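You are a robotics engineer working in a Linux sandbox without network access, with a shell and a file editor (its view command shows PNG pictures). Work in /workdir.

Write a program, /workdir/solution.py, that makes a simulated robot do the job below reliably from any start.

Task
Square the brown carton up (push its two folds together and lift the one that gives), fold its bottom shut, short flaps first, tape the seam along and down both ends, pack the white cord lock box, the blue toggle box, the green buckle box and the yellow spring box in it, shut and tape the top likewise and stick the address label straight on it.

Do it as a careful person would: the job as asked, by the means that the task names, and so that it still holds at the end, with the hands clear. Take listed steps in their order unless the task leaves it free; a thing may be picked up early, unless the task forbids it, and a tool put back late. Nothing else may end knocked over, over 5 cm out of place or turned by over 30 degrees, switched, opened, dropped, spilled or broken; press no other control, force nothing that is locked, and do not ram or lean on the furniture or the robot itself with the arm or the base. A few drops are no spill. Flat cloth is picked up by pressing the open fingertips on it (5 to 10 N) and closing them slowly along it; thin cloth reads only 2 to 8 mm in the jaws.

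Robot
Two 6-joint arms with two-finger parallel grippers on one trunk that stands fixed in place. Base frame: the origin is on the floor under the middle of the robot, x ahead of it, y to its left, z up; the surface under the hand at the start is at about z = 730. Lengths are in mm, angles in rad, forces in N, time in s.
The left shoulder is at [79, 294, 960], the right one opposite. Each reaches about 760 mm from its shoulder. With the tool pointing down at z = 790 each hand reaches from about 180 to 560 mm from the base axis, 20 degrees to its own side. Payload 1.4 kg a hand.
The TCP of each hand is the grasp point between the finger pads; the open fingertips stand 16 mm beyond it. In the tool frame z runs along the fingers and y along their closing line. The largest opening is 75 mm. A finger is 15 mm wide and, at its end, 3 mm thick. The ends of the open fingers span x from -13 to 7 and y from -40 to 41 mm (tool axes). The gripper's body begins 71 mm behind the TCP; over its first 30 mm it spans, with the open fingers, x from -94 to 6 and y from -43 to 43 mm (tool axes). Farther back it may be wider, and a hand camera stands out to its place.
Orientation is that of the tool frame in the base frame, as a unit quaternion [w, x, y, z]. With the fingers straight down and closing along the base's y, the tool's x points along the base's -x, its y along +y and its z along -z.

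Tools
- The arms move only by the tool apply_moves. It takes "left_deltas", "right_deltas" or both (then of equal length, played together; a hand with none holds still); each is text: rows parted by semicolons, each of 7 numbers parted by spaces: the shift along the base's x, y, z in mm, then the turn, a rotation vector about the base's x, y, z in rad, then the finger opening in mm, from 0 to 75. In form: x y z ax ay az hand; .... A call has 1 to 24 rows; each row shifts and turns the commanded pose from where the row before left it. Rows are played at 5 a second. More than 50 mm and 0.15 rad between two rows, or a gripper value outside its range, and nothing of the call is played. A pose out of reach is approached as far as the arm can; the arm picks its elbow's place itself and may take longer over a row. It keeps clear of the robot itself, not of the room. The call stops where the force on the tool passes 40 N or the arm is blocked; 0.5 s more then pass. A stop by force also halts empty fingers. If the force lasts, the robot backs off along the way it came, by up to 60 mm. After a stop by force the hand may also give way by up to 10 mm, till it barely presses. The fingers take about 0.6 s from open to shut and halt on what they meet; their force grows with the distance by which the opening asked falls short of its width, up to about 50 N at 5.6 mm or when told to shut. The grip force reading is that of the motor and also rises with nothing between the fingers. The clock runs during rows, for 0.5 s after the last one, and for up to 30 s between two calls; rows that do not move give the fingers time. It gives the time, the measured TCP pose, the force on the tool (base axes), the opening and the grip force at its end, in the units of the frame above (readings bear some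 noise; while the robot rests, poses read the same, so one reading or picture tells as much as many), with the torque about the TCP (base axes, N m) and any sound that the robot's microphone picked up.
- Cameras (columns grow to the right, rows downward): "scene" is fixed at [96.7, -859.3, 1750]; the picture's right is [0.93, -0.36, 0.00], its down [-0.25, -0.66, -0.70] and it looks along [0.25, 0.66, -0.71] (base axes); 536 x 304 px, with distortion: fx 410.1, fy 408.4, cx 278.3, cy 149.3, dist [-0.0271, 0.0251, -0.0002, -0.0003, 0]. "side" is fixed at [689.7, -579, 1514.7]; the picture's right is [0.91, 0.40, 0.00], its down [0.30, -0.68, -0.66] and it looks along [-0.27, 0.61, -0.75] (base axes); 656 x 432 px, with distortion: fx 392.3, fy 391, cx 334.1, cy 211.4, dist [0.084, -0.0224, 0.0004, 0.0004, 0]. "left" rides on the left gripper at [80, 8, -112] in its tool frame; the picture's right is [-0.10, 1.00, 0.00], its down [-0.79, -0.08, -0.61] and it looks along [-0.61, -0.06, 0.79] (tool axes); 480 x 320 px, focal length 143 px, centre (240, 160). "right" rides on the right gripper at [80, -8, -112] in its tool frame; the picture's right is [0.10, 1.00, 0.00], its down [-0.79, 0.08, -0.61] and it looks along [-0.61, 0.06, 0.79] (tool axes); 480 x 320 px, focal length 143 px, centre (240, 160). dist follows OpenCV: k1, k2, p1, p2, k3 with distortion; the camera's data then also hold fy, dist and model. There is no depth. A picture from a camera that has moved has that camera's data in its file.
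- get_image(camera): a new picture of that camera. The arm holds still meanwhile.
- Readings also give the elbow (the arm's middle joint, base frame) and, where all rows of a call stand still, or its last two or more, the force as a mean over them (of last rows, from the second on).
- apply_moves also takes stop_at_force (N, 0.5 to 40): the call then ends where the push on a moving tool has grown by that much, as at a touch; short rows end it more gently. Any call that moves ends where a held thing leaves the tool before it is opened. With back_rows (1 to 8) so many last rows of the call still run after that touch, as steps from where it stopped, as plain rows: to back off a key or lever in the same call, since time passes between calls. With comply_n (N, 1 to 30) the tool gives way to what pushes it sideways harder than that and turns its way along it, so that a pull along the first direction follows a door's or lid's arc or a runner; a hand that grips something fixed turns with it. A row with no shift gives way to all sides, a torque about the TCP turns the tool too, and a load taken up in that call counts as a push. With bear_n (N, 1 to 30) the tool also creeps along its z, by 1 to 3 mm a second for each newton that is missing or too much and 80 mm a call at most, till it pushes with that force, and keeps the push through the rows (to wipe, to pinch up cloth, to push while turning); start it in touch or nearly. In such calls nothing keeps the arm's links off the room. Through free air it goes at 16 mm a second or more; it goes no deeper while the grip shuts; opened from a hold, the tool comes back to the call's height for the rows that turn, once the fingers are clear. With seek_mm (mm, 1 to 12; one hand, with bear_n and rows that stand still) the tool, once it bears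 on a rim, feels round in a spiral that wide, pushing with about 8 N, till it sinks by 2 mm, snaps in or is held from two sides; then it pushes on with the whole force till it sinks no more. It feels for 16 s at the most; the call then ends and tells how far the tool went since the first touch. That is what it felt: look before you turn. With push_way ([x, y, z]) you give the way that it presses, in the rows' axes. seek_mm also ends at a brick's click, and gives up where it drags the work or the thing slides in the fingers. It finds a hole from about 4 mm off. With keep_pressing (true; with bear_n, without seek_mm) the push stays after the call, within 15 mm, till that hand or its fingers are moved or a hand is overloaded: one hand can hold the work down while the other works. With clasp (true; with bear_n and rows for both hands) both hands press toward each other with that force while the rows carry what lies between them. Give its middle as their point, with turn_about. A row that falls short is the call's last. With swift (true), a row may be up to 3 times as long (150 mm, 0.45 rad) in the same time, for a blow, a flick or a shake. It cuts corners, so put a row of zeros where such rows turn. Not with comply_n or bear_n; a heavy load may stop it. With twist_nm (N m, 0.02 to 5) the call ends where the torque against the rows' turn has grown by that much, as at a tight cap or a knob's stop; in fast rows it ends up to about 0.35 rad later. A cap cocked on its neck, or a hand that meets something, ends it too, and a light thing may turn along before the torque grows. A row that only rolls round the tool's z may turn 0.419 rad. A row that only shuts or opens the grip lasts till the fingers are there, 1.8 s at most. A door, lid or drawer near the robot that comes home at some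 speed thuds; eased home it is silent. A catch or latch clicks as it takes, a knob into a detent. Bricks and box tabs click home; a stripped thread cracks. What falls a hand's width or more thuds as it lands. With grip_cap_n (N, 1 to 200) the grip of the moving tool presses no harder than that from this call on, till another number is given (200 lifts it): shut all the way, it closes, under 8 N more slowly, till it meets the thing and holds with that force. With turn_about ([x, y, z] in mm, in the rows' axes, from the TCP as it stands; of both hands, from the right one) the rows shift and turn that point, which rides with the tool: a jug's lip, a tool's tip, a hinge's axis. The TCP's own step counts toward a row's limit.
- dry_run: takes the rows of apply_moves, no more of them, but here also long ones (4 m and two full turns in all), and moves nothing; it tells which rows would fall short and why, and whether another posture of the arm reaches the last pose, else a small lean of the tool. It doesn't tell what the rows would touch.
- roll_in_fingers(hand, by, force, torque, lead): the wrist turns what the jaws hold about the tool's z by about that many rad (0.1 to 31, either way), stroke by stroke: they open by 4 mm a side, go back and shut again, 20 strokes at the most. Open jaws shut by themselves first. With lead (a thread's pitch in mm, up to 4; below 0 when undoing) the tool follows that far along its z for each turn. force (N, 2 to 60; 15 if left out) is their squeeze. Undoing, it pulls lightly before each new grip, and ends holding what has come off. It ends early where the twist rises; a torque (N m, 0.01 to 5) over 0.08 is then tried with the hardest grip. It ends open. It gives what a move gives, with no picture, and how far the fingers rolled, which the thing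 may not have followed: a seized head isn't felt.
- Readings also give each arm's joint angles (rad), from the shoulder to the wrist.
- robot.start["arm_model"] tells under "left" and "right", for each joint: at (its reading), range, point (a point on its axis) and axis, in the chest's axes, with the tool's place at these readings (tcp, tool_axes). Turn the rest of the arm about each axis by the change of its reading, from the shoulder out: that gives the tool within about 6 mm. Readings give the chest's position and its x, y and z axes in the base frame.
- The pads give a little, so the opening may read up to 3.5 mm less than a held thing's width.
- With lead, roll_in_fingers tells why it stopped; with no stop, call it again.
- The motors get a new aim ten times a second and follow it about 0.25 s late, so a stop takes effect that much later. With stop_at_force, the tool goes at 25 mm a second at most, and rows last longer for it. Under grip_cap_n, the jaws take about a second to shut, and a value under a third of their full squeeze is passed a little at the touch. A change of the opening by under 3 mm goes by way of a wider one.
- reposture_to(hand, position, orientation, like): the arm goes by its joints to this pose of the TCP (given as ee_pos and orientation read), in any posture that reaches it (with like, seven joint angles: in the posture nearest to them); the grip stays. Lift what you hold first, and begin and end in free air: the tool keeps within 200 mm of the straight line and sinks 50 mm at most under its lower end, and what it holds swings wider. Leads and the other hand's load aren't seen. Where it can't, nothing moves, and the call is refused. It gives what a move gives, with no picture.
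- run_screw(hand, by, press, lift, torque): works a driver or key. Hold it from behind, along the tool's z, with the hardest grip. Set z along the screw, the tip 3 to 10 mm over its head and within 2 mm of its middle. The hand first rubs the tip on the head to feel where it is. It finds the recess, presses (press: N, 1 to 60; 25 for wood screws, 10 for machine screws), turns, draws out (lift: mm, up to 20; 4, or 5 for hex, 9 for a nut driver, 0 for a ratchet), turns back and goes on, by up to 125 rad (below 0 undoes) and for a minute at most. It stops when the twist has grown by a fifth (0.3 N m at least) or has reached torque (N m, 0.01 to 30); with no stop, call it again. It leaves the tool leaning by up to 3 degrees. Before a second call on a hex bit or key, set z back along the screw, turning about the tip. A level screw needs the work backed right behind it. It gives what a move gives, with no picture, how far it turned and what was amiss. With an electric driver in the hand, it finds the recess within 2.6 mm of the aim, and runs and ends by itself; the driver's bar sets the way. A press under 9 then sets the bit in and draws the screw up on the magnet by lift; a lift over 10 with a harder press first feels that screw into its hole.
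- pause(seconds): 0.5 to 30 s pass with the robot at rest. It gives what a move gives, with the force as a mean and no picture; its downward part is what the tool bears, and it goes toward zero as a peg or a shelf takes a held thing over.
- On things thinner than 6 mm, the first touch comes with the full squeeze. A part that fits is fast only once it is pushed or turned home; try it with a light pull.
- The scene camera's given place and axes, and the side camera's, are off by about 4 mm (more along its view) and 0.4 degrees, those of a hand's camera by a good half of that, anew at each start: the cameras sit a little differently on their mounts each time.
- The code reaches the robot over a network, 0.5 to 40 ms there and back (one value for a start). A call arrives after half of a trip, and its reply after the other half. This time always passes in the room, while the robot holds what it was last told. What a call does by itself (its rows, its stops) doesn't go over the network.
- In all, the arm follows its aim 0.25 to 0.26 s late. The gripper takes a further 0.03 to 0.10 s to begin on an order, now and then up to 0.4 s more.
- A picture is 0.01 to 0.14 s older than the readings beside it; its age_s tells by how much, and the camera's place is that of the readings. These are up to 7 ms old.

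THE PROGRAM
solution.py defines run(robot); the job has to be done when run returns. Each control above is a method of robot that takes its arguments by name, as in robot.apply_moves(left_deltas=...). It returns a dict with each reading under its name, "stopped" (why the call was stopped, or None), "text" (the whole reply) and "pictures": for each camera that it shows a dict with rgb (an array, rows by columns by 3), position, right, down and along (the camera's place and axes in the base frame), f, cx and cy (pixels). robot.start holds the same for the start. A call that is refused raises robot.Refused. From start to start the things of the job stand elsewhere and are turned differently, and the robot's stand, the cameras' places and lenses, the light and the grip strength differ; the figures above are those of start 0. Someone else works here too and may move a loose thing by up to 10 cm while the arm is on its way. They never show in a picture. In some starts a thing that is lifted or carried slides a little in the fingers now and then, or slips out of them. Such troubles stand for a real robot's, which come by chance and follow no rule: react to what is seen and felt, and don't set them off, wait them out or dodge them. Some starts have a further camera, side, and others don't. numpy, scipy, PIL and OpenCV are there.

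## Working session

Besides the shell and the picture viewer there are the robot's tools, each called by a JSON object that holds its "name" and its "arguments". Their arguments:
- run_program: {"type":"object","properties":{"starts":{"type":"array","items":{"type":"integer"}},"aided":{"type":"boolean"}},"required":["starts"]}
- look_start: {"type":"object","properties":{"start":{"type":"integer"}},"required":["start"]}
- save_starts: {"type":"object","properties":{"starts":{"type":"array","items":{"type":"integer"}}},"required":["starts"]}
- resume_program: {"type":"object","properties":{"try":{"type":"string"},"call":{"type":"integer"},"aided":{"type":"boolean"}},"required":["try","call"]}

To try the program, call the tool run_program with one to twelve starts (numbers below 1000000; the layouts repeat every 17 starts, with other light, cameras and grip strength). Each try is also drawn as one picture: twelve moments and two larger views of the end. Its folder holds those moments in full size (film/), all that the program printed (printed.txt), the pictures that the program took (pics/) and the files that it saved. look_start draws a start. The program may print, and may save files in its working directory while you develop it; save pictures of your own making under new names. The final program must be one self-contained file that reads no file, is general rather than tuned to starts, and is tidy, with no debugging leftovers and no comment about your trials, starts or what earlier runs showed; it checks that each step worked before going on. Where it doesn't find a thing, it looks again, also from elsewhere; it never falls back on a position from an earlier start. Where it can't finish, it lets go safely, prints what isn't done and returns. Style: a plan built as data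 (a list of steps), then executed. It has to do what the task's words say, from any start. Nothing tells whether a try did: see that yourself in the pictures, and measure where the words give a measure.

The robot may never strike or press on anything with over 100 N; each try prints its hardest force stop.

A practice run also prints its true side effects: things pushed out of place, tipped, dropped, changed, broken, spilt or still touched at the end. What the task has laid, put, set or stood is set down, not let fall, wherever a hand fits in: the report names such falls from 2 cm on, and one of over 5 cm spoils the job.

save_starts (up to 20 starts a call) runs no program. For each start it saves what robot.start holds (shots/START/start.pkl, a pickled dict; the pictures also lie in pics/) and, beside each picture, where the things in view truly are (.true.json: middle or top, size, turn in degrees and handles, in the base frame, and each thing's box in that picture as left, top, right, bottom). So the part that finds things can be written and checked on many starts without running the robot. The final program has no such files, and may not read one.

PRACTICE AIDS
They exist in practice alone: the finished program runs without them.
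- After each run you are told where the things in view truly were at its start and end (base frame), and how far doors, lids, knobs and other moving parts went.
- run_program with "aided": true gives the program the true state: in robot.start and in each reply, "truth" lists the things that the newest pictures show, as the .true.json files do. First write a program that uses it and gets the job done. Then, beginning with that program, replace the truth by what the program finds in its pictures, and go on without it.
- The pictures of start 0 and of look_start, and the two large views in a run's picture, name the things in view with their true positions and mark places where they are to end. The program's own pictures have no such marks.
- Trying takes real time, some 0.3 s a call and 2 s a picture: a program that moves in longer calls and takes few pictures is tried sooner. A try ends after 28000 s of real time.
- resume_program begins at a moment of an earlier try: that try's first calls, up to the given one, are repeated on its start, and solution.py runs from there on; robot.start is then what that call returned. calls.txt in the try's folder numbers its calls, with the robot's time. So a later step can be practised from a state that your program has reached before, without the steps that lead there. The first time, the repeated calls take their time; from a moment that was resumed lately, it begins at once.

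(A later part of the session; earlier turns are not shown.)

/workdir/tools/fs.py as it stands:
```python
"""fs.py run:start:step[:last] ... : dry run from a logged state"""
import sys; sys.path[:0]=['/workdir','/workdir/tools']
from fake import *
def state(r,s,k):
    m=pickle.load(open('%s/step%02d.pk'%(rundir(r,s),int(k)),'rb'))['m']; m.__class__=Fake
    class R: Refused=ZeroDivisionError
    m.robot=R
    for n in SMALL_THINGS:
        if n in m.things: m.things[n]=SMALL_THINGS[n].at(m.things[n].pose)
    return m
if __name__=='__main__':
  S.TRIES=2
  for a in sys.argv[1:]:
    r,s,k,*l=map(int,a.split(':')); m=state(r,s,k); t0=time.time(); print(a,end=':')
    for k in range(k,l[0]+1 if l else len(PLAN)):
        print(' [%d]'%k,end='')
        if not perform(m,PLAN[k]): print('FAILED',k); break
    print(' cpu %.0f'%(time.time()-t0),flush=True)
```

```bash
cd /workdir && ls && wc -l src/*.py && cat tools/all.sh && cat tools/ls_.py
```

```text
__pycache__
dev.py
lib0.py
pics
runs
shots
solution.py
src
src_079
src_080
src_083
src_085
start0
tools
v
   223 src/a_base.py
   174 src/b_arm.py
   341 src/c_things.py
   291 src/d_motion.py
   235 src/e_vision.py
   477 src/f_holds.py
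   328 src/g_sight.py
   717 src/h_steps.py
    74 src/i_plan.py
  2860 total
#!/bin/bash
# dry run of the given layouts, two at a time
export OMP_NUM_THREADS=1; cd /workdir
echo ${@:-$(seq 0 16)} | tr ' ' '\n' | xargs -P2 -I{} sh -c 'timeout ${T:-200} python -u tools/fake.py {} > /tmp/fake{}.txt 2>&1'
for i in ${@:-$(seq 0 16)}; do cut -c1-900 /tmp/fake$i.txt | tail -6; done
import sys; sys.path[:0]=['/workdir','/workdir/tools']
from fs import *
def lstate(r,s,f):
    o=pickle.load(open('%s/v%s.pk'%(rundir(r,s),f),'rb')); m=o['m']; m.__class__=Fake
    class R: Refused=ZeroDivisionError
    m.robot=R; return m
if __name__=='__main__':
 for s,f,n,goal in ((49,'050whic',BOXES[0],(470,-555,0)),(49,'079whic',BOXES[0],(470,-555,0))):
  m=lstate(85,s,f); t=m.things.pop(n); a=m.arms['right']; grip=a.aim.pose@inv(HOVER)
  a.held=t.at(inv(grip)@t.pose,name=n,rest=t.pose); m.reply['right_finger_gap']=50 if n!='gun' else 22
  st=moved(grip,45*Z-25*grip[:3,2]); tool=spot(*goal[:2],t.pose[2,3],goal[2])@inv(a.held.pose); en=moved(tool,45*Z-15*tool[:3,2])
  q0,q1=a.solve(st)[0],a.solve(en)[0]; np.set_printoptions(precision=2); print(q0,q1,'left',origin(m.arms['left'].pose()).round())
  for k in range(3):
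    t0=time.time()
    try: r=len(m.route('right',q0,q1,m.opening('right')))
    except NoWay: r='none'
    print(r,round(time.time()-t0,1),end=' ')
  m.park('left')
  for k in range(2):
    t0=time.time()
    try: r=len(m.route('right',q0,q1,m.opening('right')))
    except NoWay: r='none'
    print('parked',r,round(time.time()-t0,1),end=' ')
  print()
```

```bash
cd /workdir && cat src/d_motion.py
```

```text
# ---------------------------------------------------------------------------
# Moving the arms
# ---------------------------------------------------------------------------

FAST, STEADY, SLOW = 38, 16, 8              # mm a row
ROOM = 22                                   # clearance on the way
LEVERS = vec(400, 400, 350, 260, 220, 160)  # mm a radian, to weigh the joints


class Mover:
    """The robot together with what it knows of the things around it."""

    def __init__(self, robot):
        self.robot, self.things = robot, {}
        self.arms = {hand: Arm(hand) for hand in HANDS}
        self.ignored = ()                   # things that planning takes as cleared away
        self.unknown = []                   # cuboids in which things may stand that are not yet found
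        self.slipped = None                 # the hand from which a thing has just slipped
        self.sounds = []                    # what was heard in each call
        self.whim = 0                       # how far choices of poses may stray from the best
        self.random = np.random.default_rng(0)
        self.note(robot.start)
        for hand in HANDS:
            self.restart(hand)

    def note(self, reply):
        self.reply = {key: value for key, value in reply.items() if key != "pictures"}
        self.sounds.append(reply["text"].partition("heard:")[2].partition("\n")[0])
        for hand, arm in self.arms.items():
            arm.reading = np.delete(np.array(reply[hand + "_joint angles"], float), 2)

    def opening(self, hand):
        return float(self.reply[hand + "_finger_gap"])

    def read_pose(self, hand):
        pose = shift(*self.reply[hand + "_ee_pos"])
        pose[:3, :3] = Rotation.from_quat(np.roll(self.reply[hand + "_orientation"], -1)).as_matrix()
        return pose

    def restart(self, hand):
        """Go on from where the arm has come to rest."""
        arm = self.arms[hand]
        arm.command, arm.sure, arm.lead = self.read_pose(hand), False, np.zeros(6)
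        arm.aim = Aim(None, arm.aim.gap)
        arm.aim = Aim(arm.pose(), arm.aim.gap)

    def anchor(self, hand):
        """Make the robot's commanded pose equal to the one kept here."""
        arm = self.arms[hand]
        quaternion = np.roll(Rotation.from_matrix(arm.command[:3, :3]).as_quat(), 1)
        try:
            self.note(self.robot.reposture_to(hand=hand, position=origin(arm.command).tolist(),
                                              orientation=quaternion.tolist(),
                                              like=list(self.reply[hand + "_joint angles"])))
            arm.sure = not self.reply["stopped"]
        except self.robot.Refused:
            arm.sure = False

    def wait(self, seconds):
        self.note(self.robot.pause(seconds=seconds))

    def rows_to(self, orders):
        """The rows that take the hands to their orders, each with one text for each hand."""
        changes = []
        for hand, order in orders.items():
            before, self.arms[hand].command = self.arms[hand].command, order.pose
            changes.append(np.r_[origin(order.pose - before), rotation_vector(order.pose @ inv(before)), order.gap])
        parts = int(max(max(norm(c[:3]) / 49, norm(c[3:6]) / 0.148) for c in changes)) + 1
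        return [[" ".join(f"{v:.6f}" for v in (*c[:6] / parts, c[6])) for c in changes]] * parts

    def send(self, orders, **options):
        """Play lists of orders, one list for each hand that moves."""
        steps, rows = [dict(zip(orders, step)) for step in zip(*orders.values())], []
        for step in steps:
            rows += self.rows_to(step)
            if len(rows) > 20 or step is steps[-1]:
                if not all(np.allclose(order.pose, order.rest) for order in step.values()):
                    rows += self.rows_to({hand: order._replace(pose=order.rest) for hand, order in step.items()})
                self.play(dict(zip(orders, zip(*rows))), options)
                rows = []

    def play(self, rows, options):
        """One call. A hand that pushes on nothing may end a little short."""
        self.note(self.robot.apply_moves(**{hand + "_deltas": "; ".join(rows[hand]) for hand in rows}, **options))
        trouble = self.reply["stopped"] and Trouble(f"the arm stopped ({self.reply['stopped']})")
        for hand in rows:
            arm = self.arms[hand]
            if f"({hand} hand): the held thing left" in self.reply["text"]:
                self.slipped = hand
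            if "out of reach" in self.reply["text"]:
                if arm.aim.force.any() or apart(arm.command, self.read_pose(hand))[0] > 25:
                    trouble = trouble or NoWay(f"the {hand} arm falls short")
                arm.command, arm.sure = self.read_pose(hand), False
        if trouble:
            for hand in rows:
                self.restart(hand)
            raise trouble

    def move(self, paths, speed=STEADY, dwell=0, **options):
        """Move the hands in step along straight lines through their lists of aims."""
        orders = {hand: [] for hand in paths}
        for k in range(max(map(len, paths.values()))):
            goals = {hand: self.bearable(hand, aims[min(k, len(aims) - 1)]) for hand, aims in paths.items()}
            rows = max(self.rows_needed(hand, goal, speed) for hand, goal in goals.items())
            for hand, goal in goals.items():
                arm = self.arms[hand]
                start, before = arm.aim, arm.settings(arm.aim)[0]
                for share in np.arange(1, rows + 1) / rows:
                    aim = Aim(blend(start.pose, goal.pose, share), goal.gap,
                              (1 - share) * start.force + share * goal.force, goal.at if goal.force.any() else start.at)
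                    reading = arm.settings(aim)[0]
                    arm.lead, before = np.clip(arm.lead + 2 * (reading - before), -DRAG, DRAG), reading
                    orders[hand].append(arm.order(aim))
                arm.aim = goal
        self.send({hand: rows + rows[-1:] * dwell for hand, rows in orders.items()}, **options)

    def bearable(self, hand, aim):
        """The aim, with no harder a push than the empty hand can give."""
        arm = self.arms[hand]
        return aim if arm.held else aim._replace(force=aim.force * min(arm.strength(aim), 1))

    def rows_needed(self, hand, goal, speed):
        start = self.arms[hand].aim
        distance, angle = apart(start.pose, goal.pose)
        return int(max(distance / speed, angle / (2 + speed / 7), norm(goal.force - start.force) / 2.5)) + 1

    def lag(self, hand):
        """From the working point of a hand to where it is meant to be."""
        arm = self.arms[hand]
        return point_of(arm.aim.pose, *arm.aim.at) - point_of(arm.pose(), *arm.aim.at)

    def settle(self, hand, tolerance=1.0):
        """Trim away what friction has left of the way to the aim. Only in free air."""
        arm = self.arms[hand]
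        wanted = arm.settings(arm.aim)[0]
        for _ in range(3):
            if norm(self.lag(hand)) < tolerance:
                return
            miss = wanted - arm.reading
            back = (miss * arm.lead < 0) & (abs(miss) * LEVERS > tolerance / 2)
            arm.lead = np.where(back, 0.7 * DRAG * np.sign(miss), arm.lead + miss)
            self.send({hand: [arm.order(arm.aim)] * 2})

    def steer(self, hand, aims, trim=np.zeros(3)):
        """Move a hand that bears on a surface, and keep it on its course. Gives the last trim."""
        for aim in aims:
            self.move({hand: [aim._replace(pose=moved(aim.pose, trim))]}, 6, dwell=1)
            miss, normal = self.lag(hand) - trim, unit(aim.force)
            if norm(miss) > 25:
                raise Trouble(f"the {hand} hand has left its course")
            trim = trim + 0.7 * (miss - normal * (miss @ normal))
            self.peek("steer")
        return trim

    def grip(self, hand, gap, **options):
        self.move({hand: [self.arms[hand].aim._replace(gap=gap)]}, dwell=4 if gap else 8, **options)

    def nudge(self, offsets, speed=STEADY):
        """Shift the hands, leaving off any push."""
        self.move({hand: [Aim(moved(self.arms[hand].aim.pose, offset), self.arms[hand].aim.gap)]
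                   for hand, offset in offsets.items()}, speed)

    # -- Keeping clear -------------------------------------------------------

    def obstacles(self, skip=()):
        return ROBOT_BODY + self.unknown + [b for name, thing in self.things.items()
                                            if name not in skip + self.ignored for b in thing.blocks()]

    def standing_balls(self, hand):
        arm = self.arms[hand]
        return arm.balls(arm.angles(), self.opening(hand), arm.held)

    def route(self, hand, start, goal, gap):
        """Joint angles from start to goal that keep clear of everything (a lazy road map)."""
        arm, blocks, other = self.arms[hand], self.obstacles(), self.standing_balls(OTHER[hand])

        def room(q):
            balls = arm.balls(q, gap, arm.held)
            to_other = norm(balls[..., None, :3] - other[:, :3], axis=-1) - other[:, 3]
            return balls[..., :3], np.minimum(block_distance(balls[..., :3], blocks),
                                              to_other.min(-1)) - balls[..., 3]

        ends = [room(start), room(goal)]
        carried = np.arange(len(ends[0][1])) >= len(arm.balls(start, gap))      # what is held may hang lower

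        def free(q):
            centres, clearance = room(q)
            need = ample * ROOM * (1 + carried)
            for end_centres, end_clearance in ends:
                need = np.minimum(need, end_clearance - 2 + 0.12 * ample * norm(centres - end_centres, axis=-1))
            return (clearance >= need).all(-1) & (abs(arm.solve(arm.tool(q))[0] - q) < 0.01).all(-1)

        def line(a, b):
            return np.linspace(a, b, int(norm((b - a) * LEVERS) / 15) + 2)

        for count, ample in ((120, 1), (250, 0.8), (400, 0.55)):
            if free(line(start, goal)).all():
                return [start, goal]
            nodes = self.stepping_stones(hand, start, goal, count)
            nodes = np.vstack([start, goal, nodes[free(nodes)]])
            cost = norm((nodes[:, None] - nodes) * LEVERS, axis=-1)
            cost = cost * (1 + cost / 1000) + 30
            proven = set()
            for _ in range(count):
                before = csgraph.dijkstra(cost, indices=1, return_predecessors=True)[1]
                if before[0] < 0:
                    break
                path = [0]
                while path[-1] != 1:
                    path.append(before[path[-1]])
                for a, b in zip(path, path[1:]):
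                    if (a, b) in proven or free(line(nodes[a], nodes[b])).all():
                        proven.add((a, b))
                    else:
                        cost[a, b] = cost[b, a] = 0
                if proven.issuperset(zip(path, path[1:])):
                    return list(nodes[path])
        raise NoWay(f"no free way for the {hand} arm")

    def stepping_stones(self, hand, start, goal, count):
        """Postures near the two ends and above the way between them, some with the arm drawn in."""
        arm = self.arms[hand]
        share = np.clip(self.random.uniform(-0.5, 1.5, (count, 1)), 0, 1)
        size = self.random.uniform(0.1, 1, (count, 1))
        q = start + share * (goal - start) + 0.35 * size ** 2 * self.random.normal(size=(count, 6))
        poses = arm.tool(q) @ shift(z=-self.random.uniform(0, 80, count) * size[:, 0])
        offsets = size * (self.random.normal(size=(count, 3)) * 90 * size + 200 * Z)
        raised = [moved(arm.tool(end), height * Z) for end in (start, goal) for height in range(40, 200, 10)]
        q, spare = arm.solve(np.concatenate([moved(poses, offsets), raised]))
        q[::2, 1:3] += np.outer(self.random.uniform(0, 0.9, len(q[::2])), (-1, 1))
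        return np.clip(q, JOINT_LOW + 0.1, JOINT_HIGH - 0.1)[(spare > -0.6) & (q[:, 2] > 0.7)]

    def travel(self, hand, pose, gap=None):
        """Bring a hand to a pose in free air, round whatever is in the way."""
        arm = self.arms[hand]
        gap = arm.aim.gap if gap is None else gap
        goal, spare = arm.solve(pose)
        if spare < 0:
            raise NoWay(f"the {hand} arm does not reach")
        narrow = min(gap, arm.aim.gap)
        corners = self.route(hand, arm.solve(arm.aim.pose)[0], goal, self.opening(hand) if arm.held else narrow)
        stride = 22 if arm.held else 34
        path = [corners[0]] * 2 * (narrow < arm.aim.gap)
        for a, b in zip(corners, corners[1:]):
            path += list(np.linspace(a, b, int(norm((b - a) * LEVERS) / stride) + 2)[1:])
        self.move({hand: [Aim(p, narrow) for p in arm.tool(np.array(path))] + [Aim(pose, gap)]}, 50,
                  dwell=2 * (narrow < gap))
        if not arm.sure:
            self.anchor(hand)

    def merit(self, hand, poses, gap, near=(), skip=(), held=None, beside=None, margin=0,
              pushes=None, at=TIP * Z):
        """How well tool poses (candidates, moments) can be taken up, in mm of room to spare.

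        near: for each moment, the things that the fingertips work on; the rest of the hand
        only has to miss those, by the margin. beside: balls of the other arm. pushes: for each
        moment, the force to exert at a point of the tool. Above 0 a candidate will do.
        """
        arm = self.arms[hand].holding(held)
        q, spare = arm.solve(poses)
        score = np.minimum(120 * (spare.min(-1) - 0.04), 30)
        fit = (score > 0) & (abs(np.diff(q, axis=1)) < 2).all((1, 2))
        score[~fit] -= 100
        if not fit.any():
            return score
        balls = arm.balls(q[fit], gap, held)[..., 1:, :]
        room = (block_distance(balls[..., :3], self.obstacles(skip)) - balls[..., 3]).min((1, 2)) - 4
        if beside is not None:
            room = np.minimum(room, ball_distance(balls, beside).min(-1) - 2)
        body = balls[..., :BODY_BALLS - 1, :]
        for k, things in enumerate(near):
            blocks = [b for thing in things for b in thing.blocks()]
            gaps = block_distance(body[:, k, :, :3], blocks) - body[:, k, :, 3]
            room = np.minimum(room, np.interp(gaps.min(-1) - margin, (-12, -2, 6), (-80, 19, 30)))
        score[fit] = np.minimum(score[fit], room)
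        fit = score > -20
        if pushes is not None and fit.any():
            score[fit] = np.minimum(score[fit], pushing_merit(arm, Aim(poses[fit], gap, pushes, at), beside))
        return score


def pushing_merit(arm, aims, beside):
    """Whether an arm is strong enough, and the robot will accept the commands that lie beyond its poses."""
    balls = arm.balls(arm.settings(aims)[1], aims.gap)[..., len(LINK_BALLS[1]):, :]
    room = (block_distance(balls[..., :3], ROBOT_BODY) - balls[..., 3]).min((1, 2))
    if beside is not None:
        room = np.minimum(room, ball_distance(balls, beside).min(-1) - 12)
    return np.minimum(np.interp(arm.strength(aims).min(-1), (0, 0.45, 1, 1.3), (-15, 0, 19, 30)),
                      np.interp(room, (-40, 0, 12), (-30, 8, 30)))
```

```bash
cd /workdir && cat src/h_steps.py
```

```text
# ---------------------------------------------------------------------------
# The steps of the job
# ---------------------------------------------------------------------------

CREASE_TIME = 14                            # seconds that a fold is held to make it stay
LABEL_PUSH = 11                             # makes the label stick
SLIDING = 3                                 # pull that a thing under a fingertip needs
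LOOSE = (*BOXES, "gun")

# The hand that takes a loose thing, its opening on the way there, the thing's sizes where it is gripped,
# the squeeze that it bears, and the place (x, y, yaw) where it is least in the way.
Handling = collections.namedtuple("Handling", "hand gap sizes squeeze aside")
HANDLING = {"gun": Handling("right", GUN_GAP, (0, 22, 30), 200, (390, -480, 75)),
            **dict.fromkeys(BOXES, Handling("left", OPEN - 3, 2 * BOX_HALF, 20, (380, 420, 0)))}


class Station(collections.namedtuple("Station", "needs ideal yaws urgent", defaults=(None,))):
    """Where the carton is worked on.

    It names the hand poses that are to be possible there, the ideal place (x, y, yaw), the yaws
    that are tried, and how many of the poses are enough to leave the carton where it is.
    """

    def first(self, count):
        return self._replace(needs=lambda *given: itertools.islice(self.needs(*given), count))


SQUARING = Station(Planner.squaring_poses, (420, -90, 90), (*range(60, 121, 10), 115, 125))
FOLDING = Station(functools.partial(Planner.folding_poses, packed=False), (400, -10, 100), range(55, 131, 15), 2)
TAPING = Station(Planner.taping_poses, (430, -60, 124), (116, 124, 132, 140))
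HALF_TURNED = Station(functools.partial(Planner.turning_poses, motion=turn("z", -95)), (460, 0, 45), (40, 45, 52))
TURNED = Station(Planner.taping_poses, (440, -45, -52), (-38, -44, -52, -60))
TUMBLING = Station(functools.partial(Planner.turning_poses, motion=turn("x", 90)), (425, -20, 90), (80, 90, 100))
FILLING = Station(Planner.filling_poses, (405, 60, 100), range(70, 121, 10))
CLOSING = FILLING._replace(needs=functools.partial(Planner.folding_poses, packed=True), urgent=2)
ASIDE = Station(lambda *_: (), (440, 150, 105), (75, 90, 105, 120, 135))
LABELLING = Station(Planner.labelling_poses, (430, 60, 90), range(60, 131, 10))


class Job(Watcher):
    def begin_step(self):
        self.whim, self.shunned = 0, []

    def think_again(self, trouble):
        """After a failed try: choose other poses and, at last or if room was lacking, another place for the carton."""
        self.whim += 4
        if "carton" in self.things and (isinstance(trouble, (NoRoom, NoWay)) or self.whim == 12):
            self.shunned.append(self.things["carton"].pose)

    def shuns(self, carton, within=(55, 20)):
        return any(np.less(apart(carton.tidied().pose, pose), within).all() for pose in self.shunned)

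    def get_ready(self):
        self.survey()
        self.gun_home, self.packed = self.things["gun"], []

    @contextlib.contextmanager
    def without(self, names):
        """Plan as if some things were out of the way."""
        self.ignored = names
        yield
        self.ignored = ()

    def loose(self):
        """The loose things that are on the table, the nearest first."""
        return sorted(set(LOOSE) & set(self.things), key=lambda name: norm(origin(self.things[name].pose)))

    def park(self, hand):
        """Take a hand out of the way, to its own side."""
        x, y, z, lean = combinations((230, 280, 340), (260, 320, 380), (980, 1040, 1120), (20, 40))
        poses = shift(x, -SIGN[hand] * y, z) @ pointing(0, lean)
        choice = self.choose(hand, poses[:, None], OPEN, abs(y - 350) / 20 + abs(x - 280) / 50 + z / 100,
                             held=self.arms[hand].held, beside=self.standing_balls(OTHER[hand]))
        if choice.merit > 0:
            self.travel(hand, choice.poses[0])

    def reach(self, *choices):
        """Bring hands to the first poses of their choices, one after the other."""
        def hindered(choice):
            poses, room = (choice.poses, 3 * ROOM) if len(choices) == 1 else (choice.poses[0], ROOM)
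            return ball_distance(self.sweep(choice.hand, poses, choice.gap, self.arms[choice.hand].held),
                                 self.standing_balls(OTHER[choice.hand])) < room

        if min(choice.merit for choice in choices) <= -6:
            raise NoRoom("no room for the hands")
        order = sorted(choices, key=hindered)
        for attempt in range(3):
            try:
                if attempt or hindered(order[0]):
                    self.park(OTHER[order[0].hand])
                for choice in order:
                    self.travel(choice.hand, choice.poses[0], None if self.arms[choice.hand].held else choice.gap)
                return
            except NoWay:
                order.reverse()
        raise NoWay("no free way for the hands")

    def approach(self, name, *choices):
        """Bring hands to a thing. Gives their poses, adjusted to what is seen from there."""
        before = self.things[name].pose
        self.reach(*choices)
        after = self.confirm(name).pose
        distance, angle = apart(before, after)
        if distance > 12 or angle > 7:
            raise Trouble(f"the {name} has moved")
        for other in self.loose():
            if other != name and self.has_moved(other):
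                raise Trouble(f"the {other} has moved")
        return [after @ inv(before) @ choice.poses for choice in choices]

    def stand_clear(self):
        for hand in HANDS:
            with contextlib.suppress(NoWay):
                self.park(hand)

    def recover(self):
        """After a mishap, get back to empty hands that stand clear, as far as that can be done."""
        self.ignored, self.unknown = (), []
        for remedy in (self.ease_off, self.back_away, self.set_down, self.stand_clear, self.find_shaken):
            with contextlib.suppress(Trouble, self.robot.Refused):
                remedy()

    def ease_off(self):
        self.wait(1)
        for hand, arm in self.arms.items():
            if arm.held and arm.held.name in LOOSE and (hand == self.slipped or self.opening(hand) < 10):
                self.things[arm.held.name] = levelled(arm.held.at(arm.pose() @ arm.held.pose), shaken=True)
                arm.held = None
        self.slipped = None
        self.move({hand: [Aim(arm.pose(), arm.aim.gap)] for hand, arm in self.arms.items()}, SLOW, dwell=1)

    def back_away(self):
        """Draw the hands back, and lift them till they are free."""
        def hemmed_in(hand):
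            balls = self.standing_balls(hand)
            return (block_distance(balls[:, :3], self.screens(HANDS)) - balls[:, 3]).min() < 10

        self.nudge({hand: 25 * Z - 25 * arm.aim.pose[:3, 2] for hand, arm in self.arms.items()}, SLOW)
        for hand in filter(hemmed_in, 4 * HANDS):
            self.nudge({hand: 35 * Z}, SLOW)

    def set_down(self, names=LOOSE):
        """Put what the hands hold of some things back where it was taken from."""
        for hand, arm in self.arms.items():
            if arm.held and arm.held.name in names:
                with contextlib.suppress(NoWay):
                    self.park(OTHER[hand])
                self.put(hand, arm.held.rest)

    def find_shaken(self):
        for name in self.loose():
            if self.things[name].shaken:
                self.see(name)

    # -- Loose things --------------------------------------------------------

    def pick(self, name, choice):
        """Take a thing from the table, with the first two poses of a choice."""
        hand, (_, gap, sizes, squeeze, _) = choice.hand, HANDLING[name]
        arm, grip = self.arms[hand], self.approach(name, choice._replace(gap=gap))[0][1]
        thing = self.things[name]
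        self.move({hand: [Aim(grip @ shift(z=-40), gap)]}, 10, dwell=1)
        self.settle(hand)
        self.move({hand: [Aim(grip, gap)]}, 10, dwell=1)
        self.grip(hand, 0, grip_cap_n=squeeze)
        if abs(self.opening(hand) - sizes[abs(grip[:3, 1] @ thing.pose[:3, :3]).argmax()]) > 6:
            self.grip(hand, gap)
            self.things[name] = thing.at(thing.pose, shaken=True)
            raise Trouble(f"the fingers missed the {name}")
        arm.held = self.things.pop(name).at(inv(grip) @ thing.pose, name=name, rest=thing.pose)
        self.nudge({hand: 45 * Z - 25 * arm.aim.pose[:3, 2]}, 10)

    def put(self, hand, pose):
        """Set down what a hand holds."""
        arm = self.arms[hand]
        tool, gap = pose @ inv(arm.held.pose), min(self.opening(hand) + 26, OPEN - 3)
        self.travel(hand, moved(tool, 45 * Z - 15 * tool[:3, 2]))
        self.move({hand: [Aim(moved(tool, 20 * Z)), Aim(tool)]}, SLOW, dwell=1)
        self.things[arm.held.name], arm.held = arm.held.at(pose), None
        self.move({hand: [Aim(tool)]}, dwell=2)
        self.grip(hand, gap)
        self.move({hand: [Aim(tool @ HOVER, gap)]})

    def relocate(self, name, suitable=bool, ideal=None):
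        """Move a box or the gun to a suitable place, near an ideal one or else off to the side.

        If it lies askew, it is set down so that it tips toward upright.
        """
        own, gap, *_, aside = HANDLING[name]

        def can_lift(hand):
            return self.pick_poses(hand, name, lifting_grips(name, self.things[name])[0], gap).merit >= 3

        for _ in range(2):
            if not can_lift(own):
                with contextlib.suppress(NoRoom):
                    self.pull_nearer(name)
        thing, ideal = self.things[name], ideal or aside
        grips, cost = lifting_grips(name, thing)
        righted, lean, above = righting(thing, self.random.choice((-1, 1)))

        def released(place):
            return rested(place.at(place.pose @ lean), above)

        def will_do(place):
            return within_reach(hand, place) and self.headroom(name, place) > 12 and suitable(place)

        def needs(place):
            yield self.pick_poses(hand, name, grips, gap - 14 * (above > 0), cost, [thing, released(place)])

        yaws = ideal[2] + (np.arange(-180, 180, 20) if name == "gun" or above else np.arange(-100, 101, 25))
        for hand in (own, *filter(can_lift, [OTHER[own]])):
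            middle = ideal if hand == own else (ideal[0], -ideal[1], ideal[2])
            places = self.free_places(name, righted, middle, yaws, (420, 540), 10 + above)
            goal = self.best_place(filter(will_do, places), needs)
            if goal:
                break
        else:
            raise NoRoom(f"no place for the {name}")
        self.pick(name, next(needs(goal)))
        self.put(hand, released(goal).pose)
        self.things[name] = goal
        self.see(name)

    def set_upright(self, name):
        for _ in range(4):
            if not self.see(name).askew():
                return
            self.relocate(name)
        raise Trouble(f"the {name} does not come to lie upright")

    def lay_ready(self, name, poses_for, least=10):
        """See to it that a thing lies where it can be taken with certain poses, and give those."""
        self.set_upright(name)
        if poses_for(self.see(name)).merit < 4:
            self.relocate(name, lambda place: poses_for(place).merit > least)
        return poses_for(self.things[name])

    def make_room(self, names, way, choices):
        """Clear some loose things from where the hands and the carton are going to be."""
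        balls = np.vstack([self.sweep(choice.hand, choice.poses, choice.gap) for choice in choices]
                          + [np.pad(moment.points(), ((0, 0), (0, 1))) for moment in way[1:]])

        def room(thing):
            return (block_distance(balls[:, :3], thing.blocks()) - balls[:, 3]).min()

        for name in self.loose():
            if name in names and room(self.things[name]) < ROOM and room(self.see(name)) < ROOM:
                self.relocate(name, lambda place: room(place) > ROOM + 8)

    # -- Moving the carton ---------------------------------------------------

    def suits(self, station, carton, least):
        """Whether the carton can be worked on where it is."""
        return (min(station.yaws) - 12 < yaw_of(carton.pose) < max(station.yaws) + 12
                and self.footing(carton, ("carton",)) > -8 and not self.shuns(carton, (30, 10))
                and all(choice.merit > least for choice in station.first(station.urgent).needs(self, carton)))

    def place_carton(self, station):
        """See to it that the carton is at a station."""
        for least in (AMPLE / 2, 1, 0, -3):
            if self.suits(station, self.see("carton"), least):
                return
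            self.move_carton(station)
        raise Trouble("the carton does not get to its place")

    def move_carton(self, station, tumble=0):
        """Clear a place for a station and move the carton there, or as far toward it as one hold allows."""
        carton = self.see("carton")
        for name in filter(self.has_moved, self.loose()):
            self.see(name)
        flat = carton.skew < -80
        way_to = functools.partial(sliding_way if flat else carton_way, carton)

        def holds(way):
            return self.sliding_poses(way) if flat else (self.clasp_poses(hand, way) for hand in HANDS)

        def search(station, tumble, least):
            def needs(place):
                yield from station.needs(self, place.tidied())
                way = way_to(place)
                if min(self.footing(moment, ("carton",)) for moment in way[2:-1]) > -12:
                    yield from holds(way)
                else:
                    yield Choice(-100, None, None, None)

            places = self.free_places("carton", carton.at(carton.pose @ turn("x", tumble)), station.ideal, station.yaws,
                                      room=14 if tumble else 4)
            goal = self.best_place(itertools.filterfalse(self.shuns, places), needs, least)
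            return goal and (way_to(goal), list(needs(goal)))

        wishes = [(station, tumble, AMPLE / 2), (station.first(station.urgent), tumble, 0)]
        if tumble:
            wishes += [(station.first(0), tumble, 0), (TUMBLING, 0, 0)]
        else:
            yaw = (yaw_of(carton.pose) + station.ideal[2]) / 2
            wishes.append((ASIDE._replace(ideal=(*station.ideal[:2], yaw), yaws=(yaw - 12, yaw, yaw + 12)), 0, 0))
        for wish in wishes:
            for names in [(), BOXES][:1 + (len(self.packed) < len(BOXES))] + [LOOSE] * (station is not TAPING):
                with self.without(names):
                    found = search(*wish)
                with contextlib.suppress(NoRoom):
                    if found:
                        way, choices = found
                        self.make_room(names, way, choices)
                        if np.greater(apart(way[-1].pose, carton.pose), (12, 4)).any():
                            (self.drag if flat else self.clasp)("carton", way, list(holds(way)))
< truncated lines 310-425 >
...-------------------------------------------------------

    def spread_long_flaps(self):
        """Bend the long flaps a little outward. If one leans in, the short flaps catch on it."""
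        carton = self.things["carton"]
        options = {sides: list(self.spread_poses(carton, sides)) for sides in ((FAR, NEAR), (NEAR, FAR))}
        sides = max(options, key=lambda sides: min(choice.merit for choice in options[sides]))
        poses = dict(zip(HANDS, self.approach("carton", *options[sides])))
        self.move({hand: [Aim(pose, 0, push * carton.wall(side)[:3, 0]) for pose, push in zip(poses[hand], (0, 0, 1, 7))]
                   for hand, side in zip(HANDS, sides)}, 6)
        self.wait(4)
        self.peek("spread")
        self.move({hand: [Aim(pose) for pose in poses[hand][-2::-1]] for hand in HANDS}, SLOW)

    def fold_short_flaps(self, packed):
        flaps = self.see("carton").flaps[0]
        if max(flaps[NEAR], flaps[FAR]) > (0 if self.whim and packed else 3.5):
            with contextlib.suppress(NoRoom):
                self.spread_long_flaps()
        carton = self.things["carton"]
        most = {"left": 180, "right": ON_STACK if packed else 180}
        choices = [self.short_flap_poses(hand, carton, most[hand]) for hand in HANDS]
        paths = {}
        poses = dict(zip(HANDS, self.approach("carton", *choices)))
        for hand in HANDS:
            angles = np.minimum(SHORT_FOLD, most[hand])
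            pushes = np.where(angles < SHORT_FOLD, 8, np.where(angles > 0, SHORT_PUSH, 1))
            paths[hand] = [Aim(pose, 0, -push * carton.flap(OWN_END[hand], angle)[:3, 0])
                           for pose, angle, push in zip(poses[hand], angles, pushes)][1:]
        self.move(paths, 10)
        self.wait(CREASE_TIME)
        self.peek("short held")
        self.move({hand: [Aim(pose) for pose in poses[hand][-2:1:-1]] for hand in HANDS}, 10)
        self.things["carton"] = carton.folded({0: 92, 2: 58 if packed else 92})

    def fold_long_flap(self, side, packed):
        carton = self.see("carton")
        hand, push, hold = self.long_flap_poses(carton, side, packed)
        helper, (push, hold) = OTHER[hand], self.approach("carton", push, hold)
        down, backing = (-15 * Z, 0.4) if packed else (np.zeros(3), 1)
        self.move({hand: [Aim(push[1])], helper: [Aim(hold[1]), Aim(hold[1], 0, down)]}, SLOW)

        def round_crease(pose):
            x, _, z = point_of(inv(carton.flap(side, 0)) @ pose @ inv(AT_TIP)).T
            return np.arctan2(-x, z)

        def bear(angle, slope):
            k, share = divmod(np.interp(angle, LONG_FOLD, np.linspace(0, len(push) - 1.001, len(push))), 1)
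            force = long_push(carton, side, slope, strength)
            self.move({hand: [Aim(blend(*push[int(k):][:2], share), 0, force)],
                       helper: [Aim(hold[1], 0, down - backing * force * vec(1, 1, 0))]}, SLOW, dwell=1)
            pose = moved(self.arms[hand].pose(), self.lag(helper) * vec(1, 1, 0))
            return np.interp(round_crease(pose), round_crease(push), LONG_FOLD)

        carton = self.things["carton"]
        angle = max(carton.flaps[0, side], 0)
        strength = LONG_PUSH if angle < 8 else 3        # a crease that has been bent gives easily at first
        for _ in range(12):
            before, angle = angle, bear(angle + 18, angle + 20)
            stuck = strength > LONG_PUSH + 4 and angle < before + 2
            strength = np.clip(strength + (before + 16 - angle) / 8, LONG_PUSH - 2, LONG_PUSH + 7)
            self.peek("fold %.0f %.1f" % (angle, strength))
            if angle > 80 or stuck:
                break
        strength += 1
        if angle < 65 or bear(90, 90) < 78:
            self.peek("failed")
            raise Trouble("the long flap does not fold")
        self.wait(CREASE_TIME)
        self.peek("long held")
        self.move({helper: [Aim(hold[1]), Aim(hold[0])]}, SLOW)
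        self.move({hand: [Aim(pose) for pose in push[:-6:-1]]}, SLOW)
        self.things["carton"] = carton.folded({0: 90, 2: 90, side: 53})

    # -- Taping --------------------------------------------------------------

    def lay_gun_ready(self):
        def poses_for(place):
            return self.pick_poses("right", "gun", self.taping_grip[None], GUN_GAP, 0, [place])

        with contextlib.suppress(NoRoom):
            return self.lay_ready("gun", poses_for)
        self.taping_grip = TAPING_GRIPS[1]
        return self.lay_ready("gun", poses_for, 5)

    def roll(self, place, push=(0, 0), off=(0, 0, 0)):
        """The aim that puts the roller at a place of the stroke, or a little off it, pushing along the seam and up."""
        carton, gun = self.things["carton"], self.arms["right"].held
        return Aim(gun_on(carton, *np.add(STROKE[place], off)) @ inv(gun.pose), 0,
                   push[0] * carton.pose[:3, 0] + push[1] * Z, point_of(gun.pose, *ROLLER))

    def roll_on(self, start, *stages):
        """Run the roller over a face from a start in free air, again if no tape is heard to unwind. Gives the trim."""
        for _ in range(3):
            self.move({"right": [self.roll(*start)]}, 6, dwell=1)
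            self.see_held("right")
            self.move({"right": [self.roll(*start)]}, 6, dwell=1)
            self.settle("right")
            self.move({"right": [self.roll(stages[0][0])]}, 6)
            trim = self.steer("right", [self.roll(*stage) for stage in stages])
            if all("rip" in sound for sound in self.sounds[-2:]):
                return trim
            away = -unit(self.arms["right"].aim.force)
            for distance in (3, 14):
                self.nudge({"right": distance * away}, 6)
        raise Trouble("the tape does not stick")

    def tape(self):
        """Lay a strip up the right end and along the seam, and cut it on the far edge."""
        right, roll = self.arms["right"], self.roll
        carton = self.see("carton")
        self.pick("gun", self.lay_gun_ready())
        above, on = self.approach("carton", *self.taping_poses(carton))[1]
        carton = self.things["carton"]
        hold = -(HOLD_PUSH + 5 * (not carton.taped[0].any())) * Z - 2 * carton.pose[:3, 0]
        self.move({"left": [Aim(moved(on, 30 * Z), OPEN), Aim(moved(on, 15 * Z), OPEN, -10 * Z), Aim(on, OPEN, hold)]},
                  SLOW, dwell=2)
        if self.lag("left")[2] < -8:
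            raise Trouble("the flaps are not held down")
        self.roll_on(("before",), ("start", (4.8, 0)), ("rise", (4.8, 0), (0, -22, 0)), ("rise", (4.5, 0)))
        self.move({"right": [roll("rise", off=(-3, 0, 0)), roll("rise", off=(-5, 20, 0)), roll("on", off=(-16, 9, 0))]}, 6)
        trim = self.roll_on(("on", (0, 0), (0, 8, 0)), ("on", (0, -3)), ("on", (0, -6.5)),
                            ("tacked", (0, -6.5), (-35, 0, 0)), ("tacked", (0, -6.5)))
        self.peek("tacked")
        self.move({"left": [Aim(on, OPEN), Aim(above, OPEN)]}, SLOW)
        self.park("left")
        self.steer("right", [roll("off", (0, -6.5), (-45 * k, 0, 3 * k)) for k in (2, 1, 0)], trim)
        self.move({"right": [roll("off", (1, -1), (12, 0, -10)), roll("cut", (0, -1), (0, 12, 0)), roll("cut", (0, -2))]}, 6)
        self.peek("cut")
        self.move({"right": [roll("cut"), roll("cut", off=(10, 70, 10))]}, SLOW)
        self.things["carton"] = carton.shut()
        self.put("right", right.held.rest)
        if self.tape_shows():
            self.things["carton"].taped[0, OWN_END["right"]] = True

    # -- Packing -------------------------------------------------------------

    def next_box(self, carton):
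        """The first box that can be laid ready for packing, and the poses for that."""
        for name in sorted(set(BOXES) & set(self.things), key=BOXES.index):
            with contextlib.suppress(NoRoom):
                return name, self.lay_ready(name, functools.partial(self.packing_poses, carton, len(self.packed), name))
        raise NoRoom("no box can be taken")

    def pack(self):
        name, choice = self.next_box(self.see("carton"))
        self.pick(name, choice)
        arm = self.arms["left"]
        way = choice.poses[2:] @ arm.held.pose
        self.travel("left", choice.poses[2])
        self.see_held("left")
        distance, angle = apart(way[0] @ inv(arm.held.pose), choice.poses[2])
        if distance > 14 or angle > 12:
            raise Trouble(f"the {name} has slid in the fingers")
        way, = self.approach("carton", choice._replace(poses=way @ inv(arm.held.pose)))
        self.move({"left": [Aim(pose) for pose in way]}, 10, dwell=1)
        self.peek("in")
        if norm(self.lag("left")) > 14:
            self.move({"left": [Aim(pose) for pose in way[::-1]]}, 10)
            raise Trouble(f"the {name} does not go in")
        box, arm.held = arm.held.at(moved(way[-1] @ arm.held.pose, -8 * Z), shaken=True), None
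        self.grip("left", BOX_GAP)
        self.packed.append(name)
        self.move({"left": [Aim(pose, BOX_GAP) for pose in way[-2::-1]]})
        sighting = self.track(name, box, self.views_of(box))
        self.peek("packed", name, sighting, self.views_of(box))
        if sighting.missed > 3 * sighting.found + 20:
            self.things[self.packed.pop()] = levelled(box)
            raise Trouble(f"the {name} is not to be seen in the carton")
        carton = self.things["carton"]
        carton.weight = CARTON_WEIGHT + BOX_WEIGHT * len(self.packed)
        carton.middle = np.mean(SLOTS[:len(self.packed)], 0)[0] * X

    # -- The label -----------------------------------------------------------

    def take_label(self, hold):
        hand, arm = hold.hand, self.arms[hold.hand]
        poses, = self.approach("label", hold._replace(gap=LABEL_GAP))
        self.move({hand: [Aim(poses[0], LABEL_GAP), Aim(blend(*poses[:2], 0.6), LABEL_GAP)]}, SLOW)
        self.move({hand: [Aim(poses[1], LABEL_GAP)]}, 3, dwell=1)
        self.settle(hand)
        self.grip(hand, 0)
        label = self.things.pop("label")
        drooping = label.pose @ shift(-LABEL_THIRD) @ turn("y", tilt_of(poses[1]) - 72) @ shift(LABEL_THIRD)
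        arm.held = label.at(inv(poses[1]) @ drooping, name="label", rest=drooping)
        self.move({hand: [Aim(poses[2])]}, 5)

    def lay_label(self, hand, poses, goal):
        """Lower the label on the carton, again if it does not lie as it should. Gives the poses as corrected."""
        label = make_laid_label(moved(goal, -2.5 * Z), 26)
        for _ in range(3):
            self.move({hand: [Aim(poses[1]), Aim(poses[1], 0, -1.5 * Z)]}, 6)
            sighting = self.track("stuck label", label, self.views_of(label))
            self.peek("laid", "label", sighting, self.views_of(label))
            if clear(sighting) and not self.lies_well(sighting.thing, 3.5, 39):
                poses = label.pose @ inv(sighting.thing.pose) @ poses
            elif sighting.missed < 2 * sighting.found + 6:
                return poses
            self.move({hand: [Aim(moved(self.arms[hand].aim.pose, 20 * Z)), Aim(poses[0])]}, SLOW)
        raise Trouble("the label does not lie straight")

    def dab(self, hand, poses):
        """Press with the fingertips at one pose after the other, and go on pressing at the last."""
        rising = []
        for pose in poses:
            down = [Aim(moved(pose, 25 * Z)), Aim(pose)]
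            self.move({hand: [*rising, *down, Aim(pose, 0, -LABEL_PUSH * Z)]}, SLOW, dwell=3)
            rising = down[::-1]

    def lift_off(self, hand):
        self.nudge({hand: 0 * Z}, SLOW)
        self.nudge({hand: 45 * Z}, SLOW)

    def stick_label(self):
        """One hand lays the label on, and lets go of it while the other presses it down."""
        carton = self.see("carton")
        if "stuck label" in self.things:
            raise Trouble("the label is lost")
        if "label" in self.things:
            self.see("label")
            if self.label_poses(carton)[0].merit < 4:
                with contextlib.suppress(NoRoom):
                    self.make_room(LOOSE, [], self.labelling_poses(carton))
            self.label_hold = self.label_poses(carton), carton.pose
            self.take_label(self.label_hold[0][0])
        (hold, press, goal), planned = self.label_hold
        hand, helper = hold.hand, press.hand
        poses, = self.approach("carton", hold._replace(poses=carton.pose @ inv(planned) @ hold.poses[3:]))
        goal, pressing = self.things["carton"].pose @ goal, self.things["carton"].pose @ inv(planned) @ press.poses
        _, on, off = self.lay_label(hand, poses, goal)
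        self.travel(helper, pressing[0], 0)
        self.things["stuck label"], self.arms[hand].held = make_laid_label(moved(goal, -2.5 * Z)), None
        try:
            self.dab(helper, pressing[1:])
        finally:
            self.move({hand: [Aim(moved(on, 6 * Z), 12)]}, dwell=3)
            self.move({hand: [Aim(off, 12)]}, 4)
        self.lift_off(helper)
        self.park(helper)
        self.park(hand)

    def smooth_label(self):
        """Press on each third of the label."""
        carton, label = self.see("carton"), self.see("stuck label")
        middle = origin(inv(carton.pose) @ label.pose)[:2]
        choice = max((self.press_poses(hand, carton, [middle], repeats=LABEL_THIRD * vec(-1, 0, 1)) for hand in HANDS),
                     key=operator.attrgetter("merit"))
        self.dab(choice.hand, self.approach("carton", choice)[0][1:])
        self.lift_off(choice.hand)

    def return_gun(self):
        """Lay the gun where it was found, or as near to that as can be."""
        home = self.gun_home.pose
        self.set_upright("gun")

        def at_home(place):
            return np.less(apart(place.pose, home), (40, 22)).all()

        for suitable in (at_home, bool) * (not at_home(self.things["gun"])):
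            with contextlib.suppress(NoRoom):
                self.relocate("gun", suitable, (*origin(home)[:2], yaw_of(home)))
                break

    # -- Checks --------------------------------------------------------------

    def is_open(self, angle):
        return self.see("carton").skew + 90 > angle

    def stands(self, *ends):
        return self.see("carton").upper_end() in ends

    def is_folded(self, *sides):
        return self.see("carton").flaps[0, sides].min() > FOLDED

    def has_strips(self, count):
        return self.things["carton"].taped[0].sum() >= count

    def is_turned(self):
        return self.see("carton").taped[0, OWN_END["left"]]

    def is_packed(self, count):
        return len(self.packed) >= count

    def is_labelled(self):
        return "stuck label" in self.things and bool(self.see("stuck label"))

    def label_is_straight(self):
        self.see("carton")
        return self.lies_well(self.see("stuck label"), 6, 42)

    def lies_well(self, label, askew, aside):
        place = inv(self.things["carton"].pose) @ label.pose
        return abs(wrap(yaw_of(place), 180)) < askew and (abs(origin(place)[:2]) < (45, aside)).all()
```

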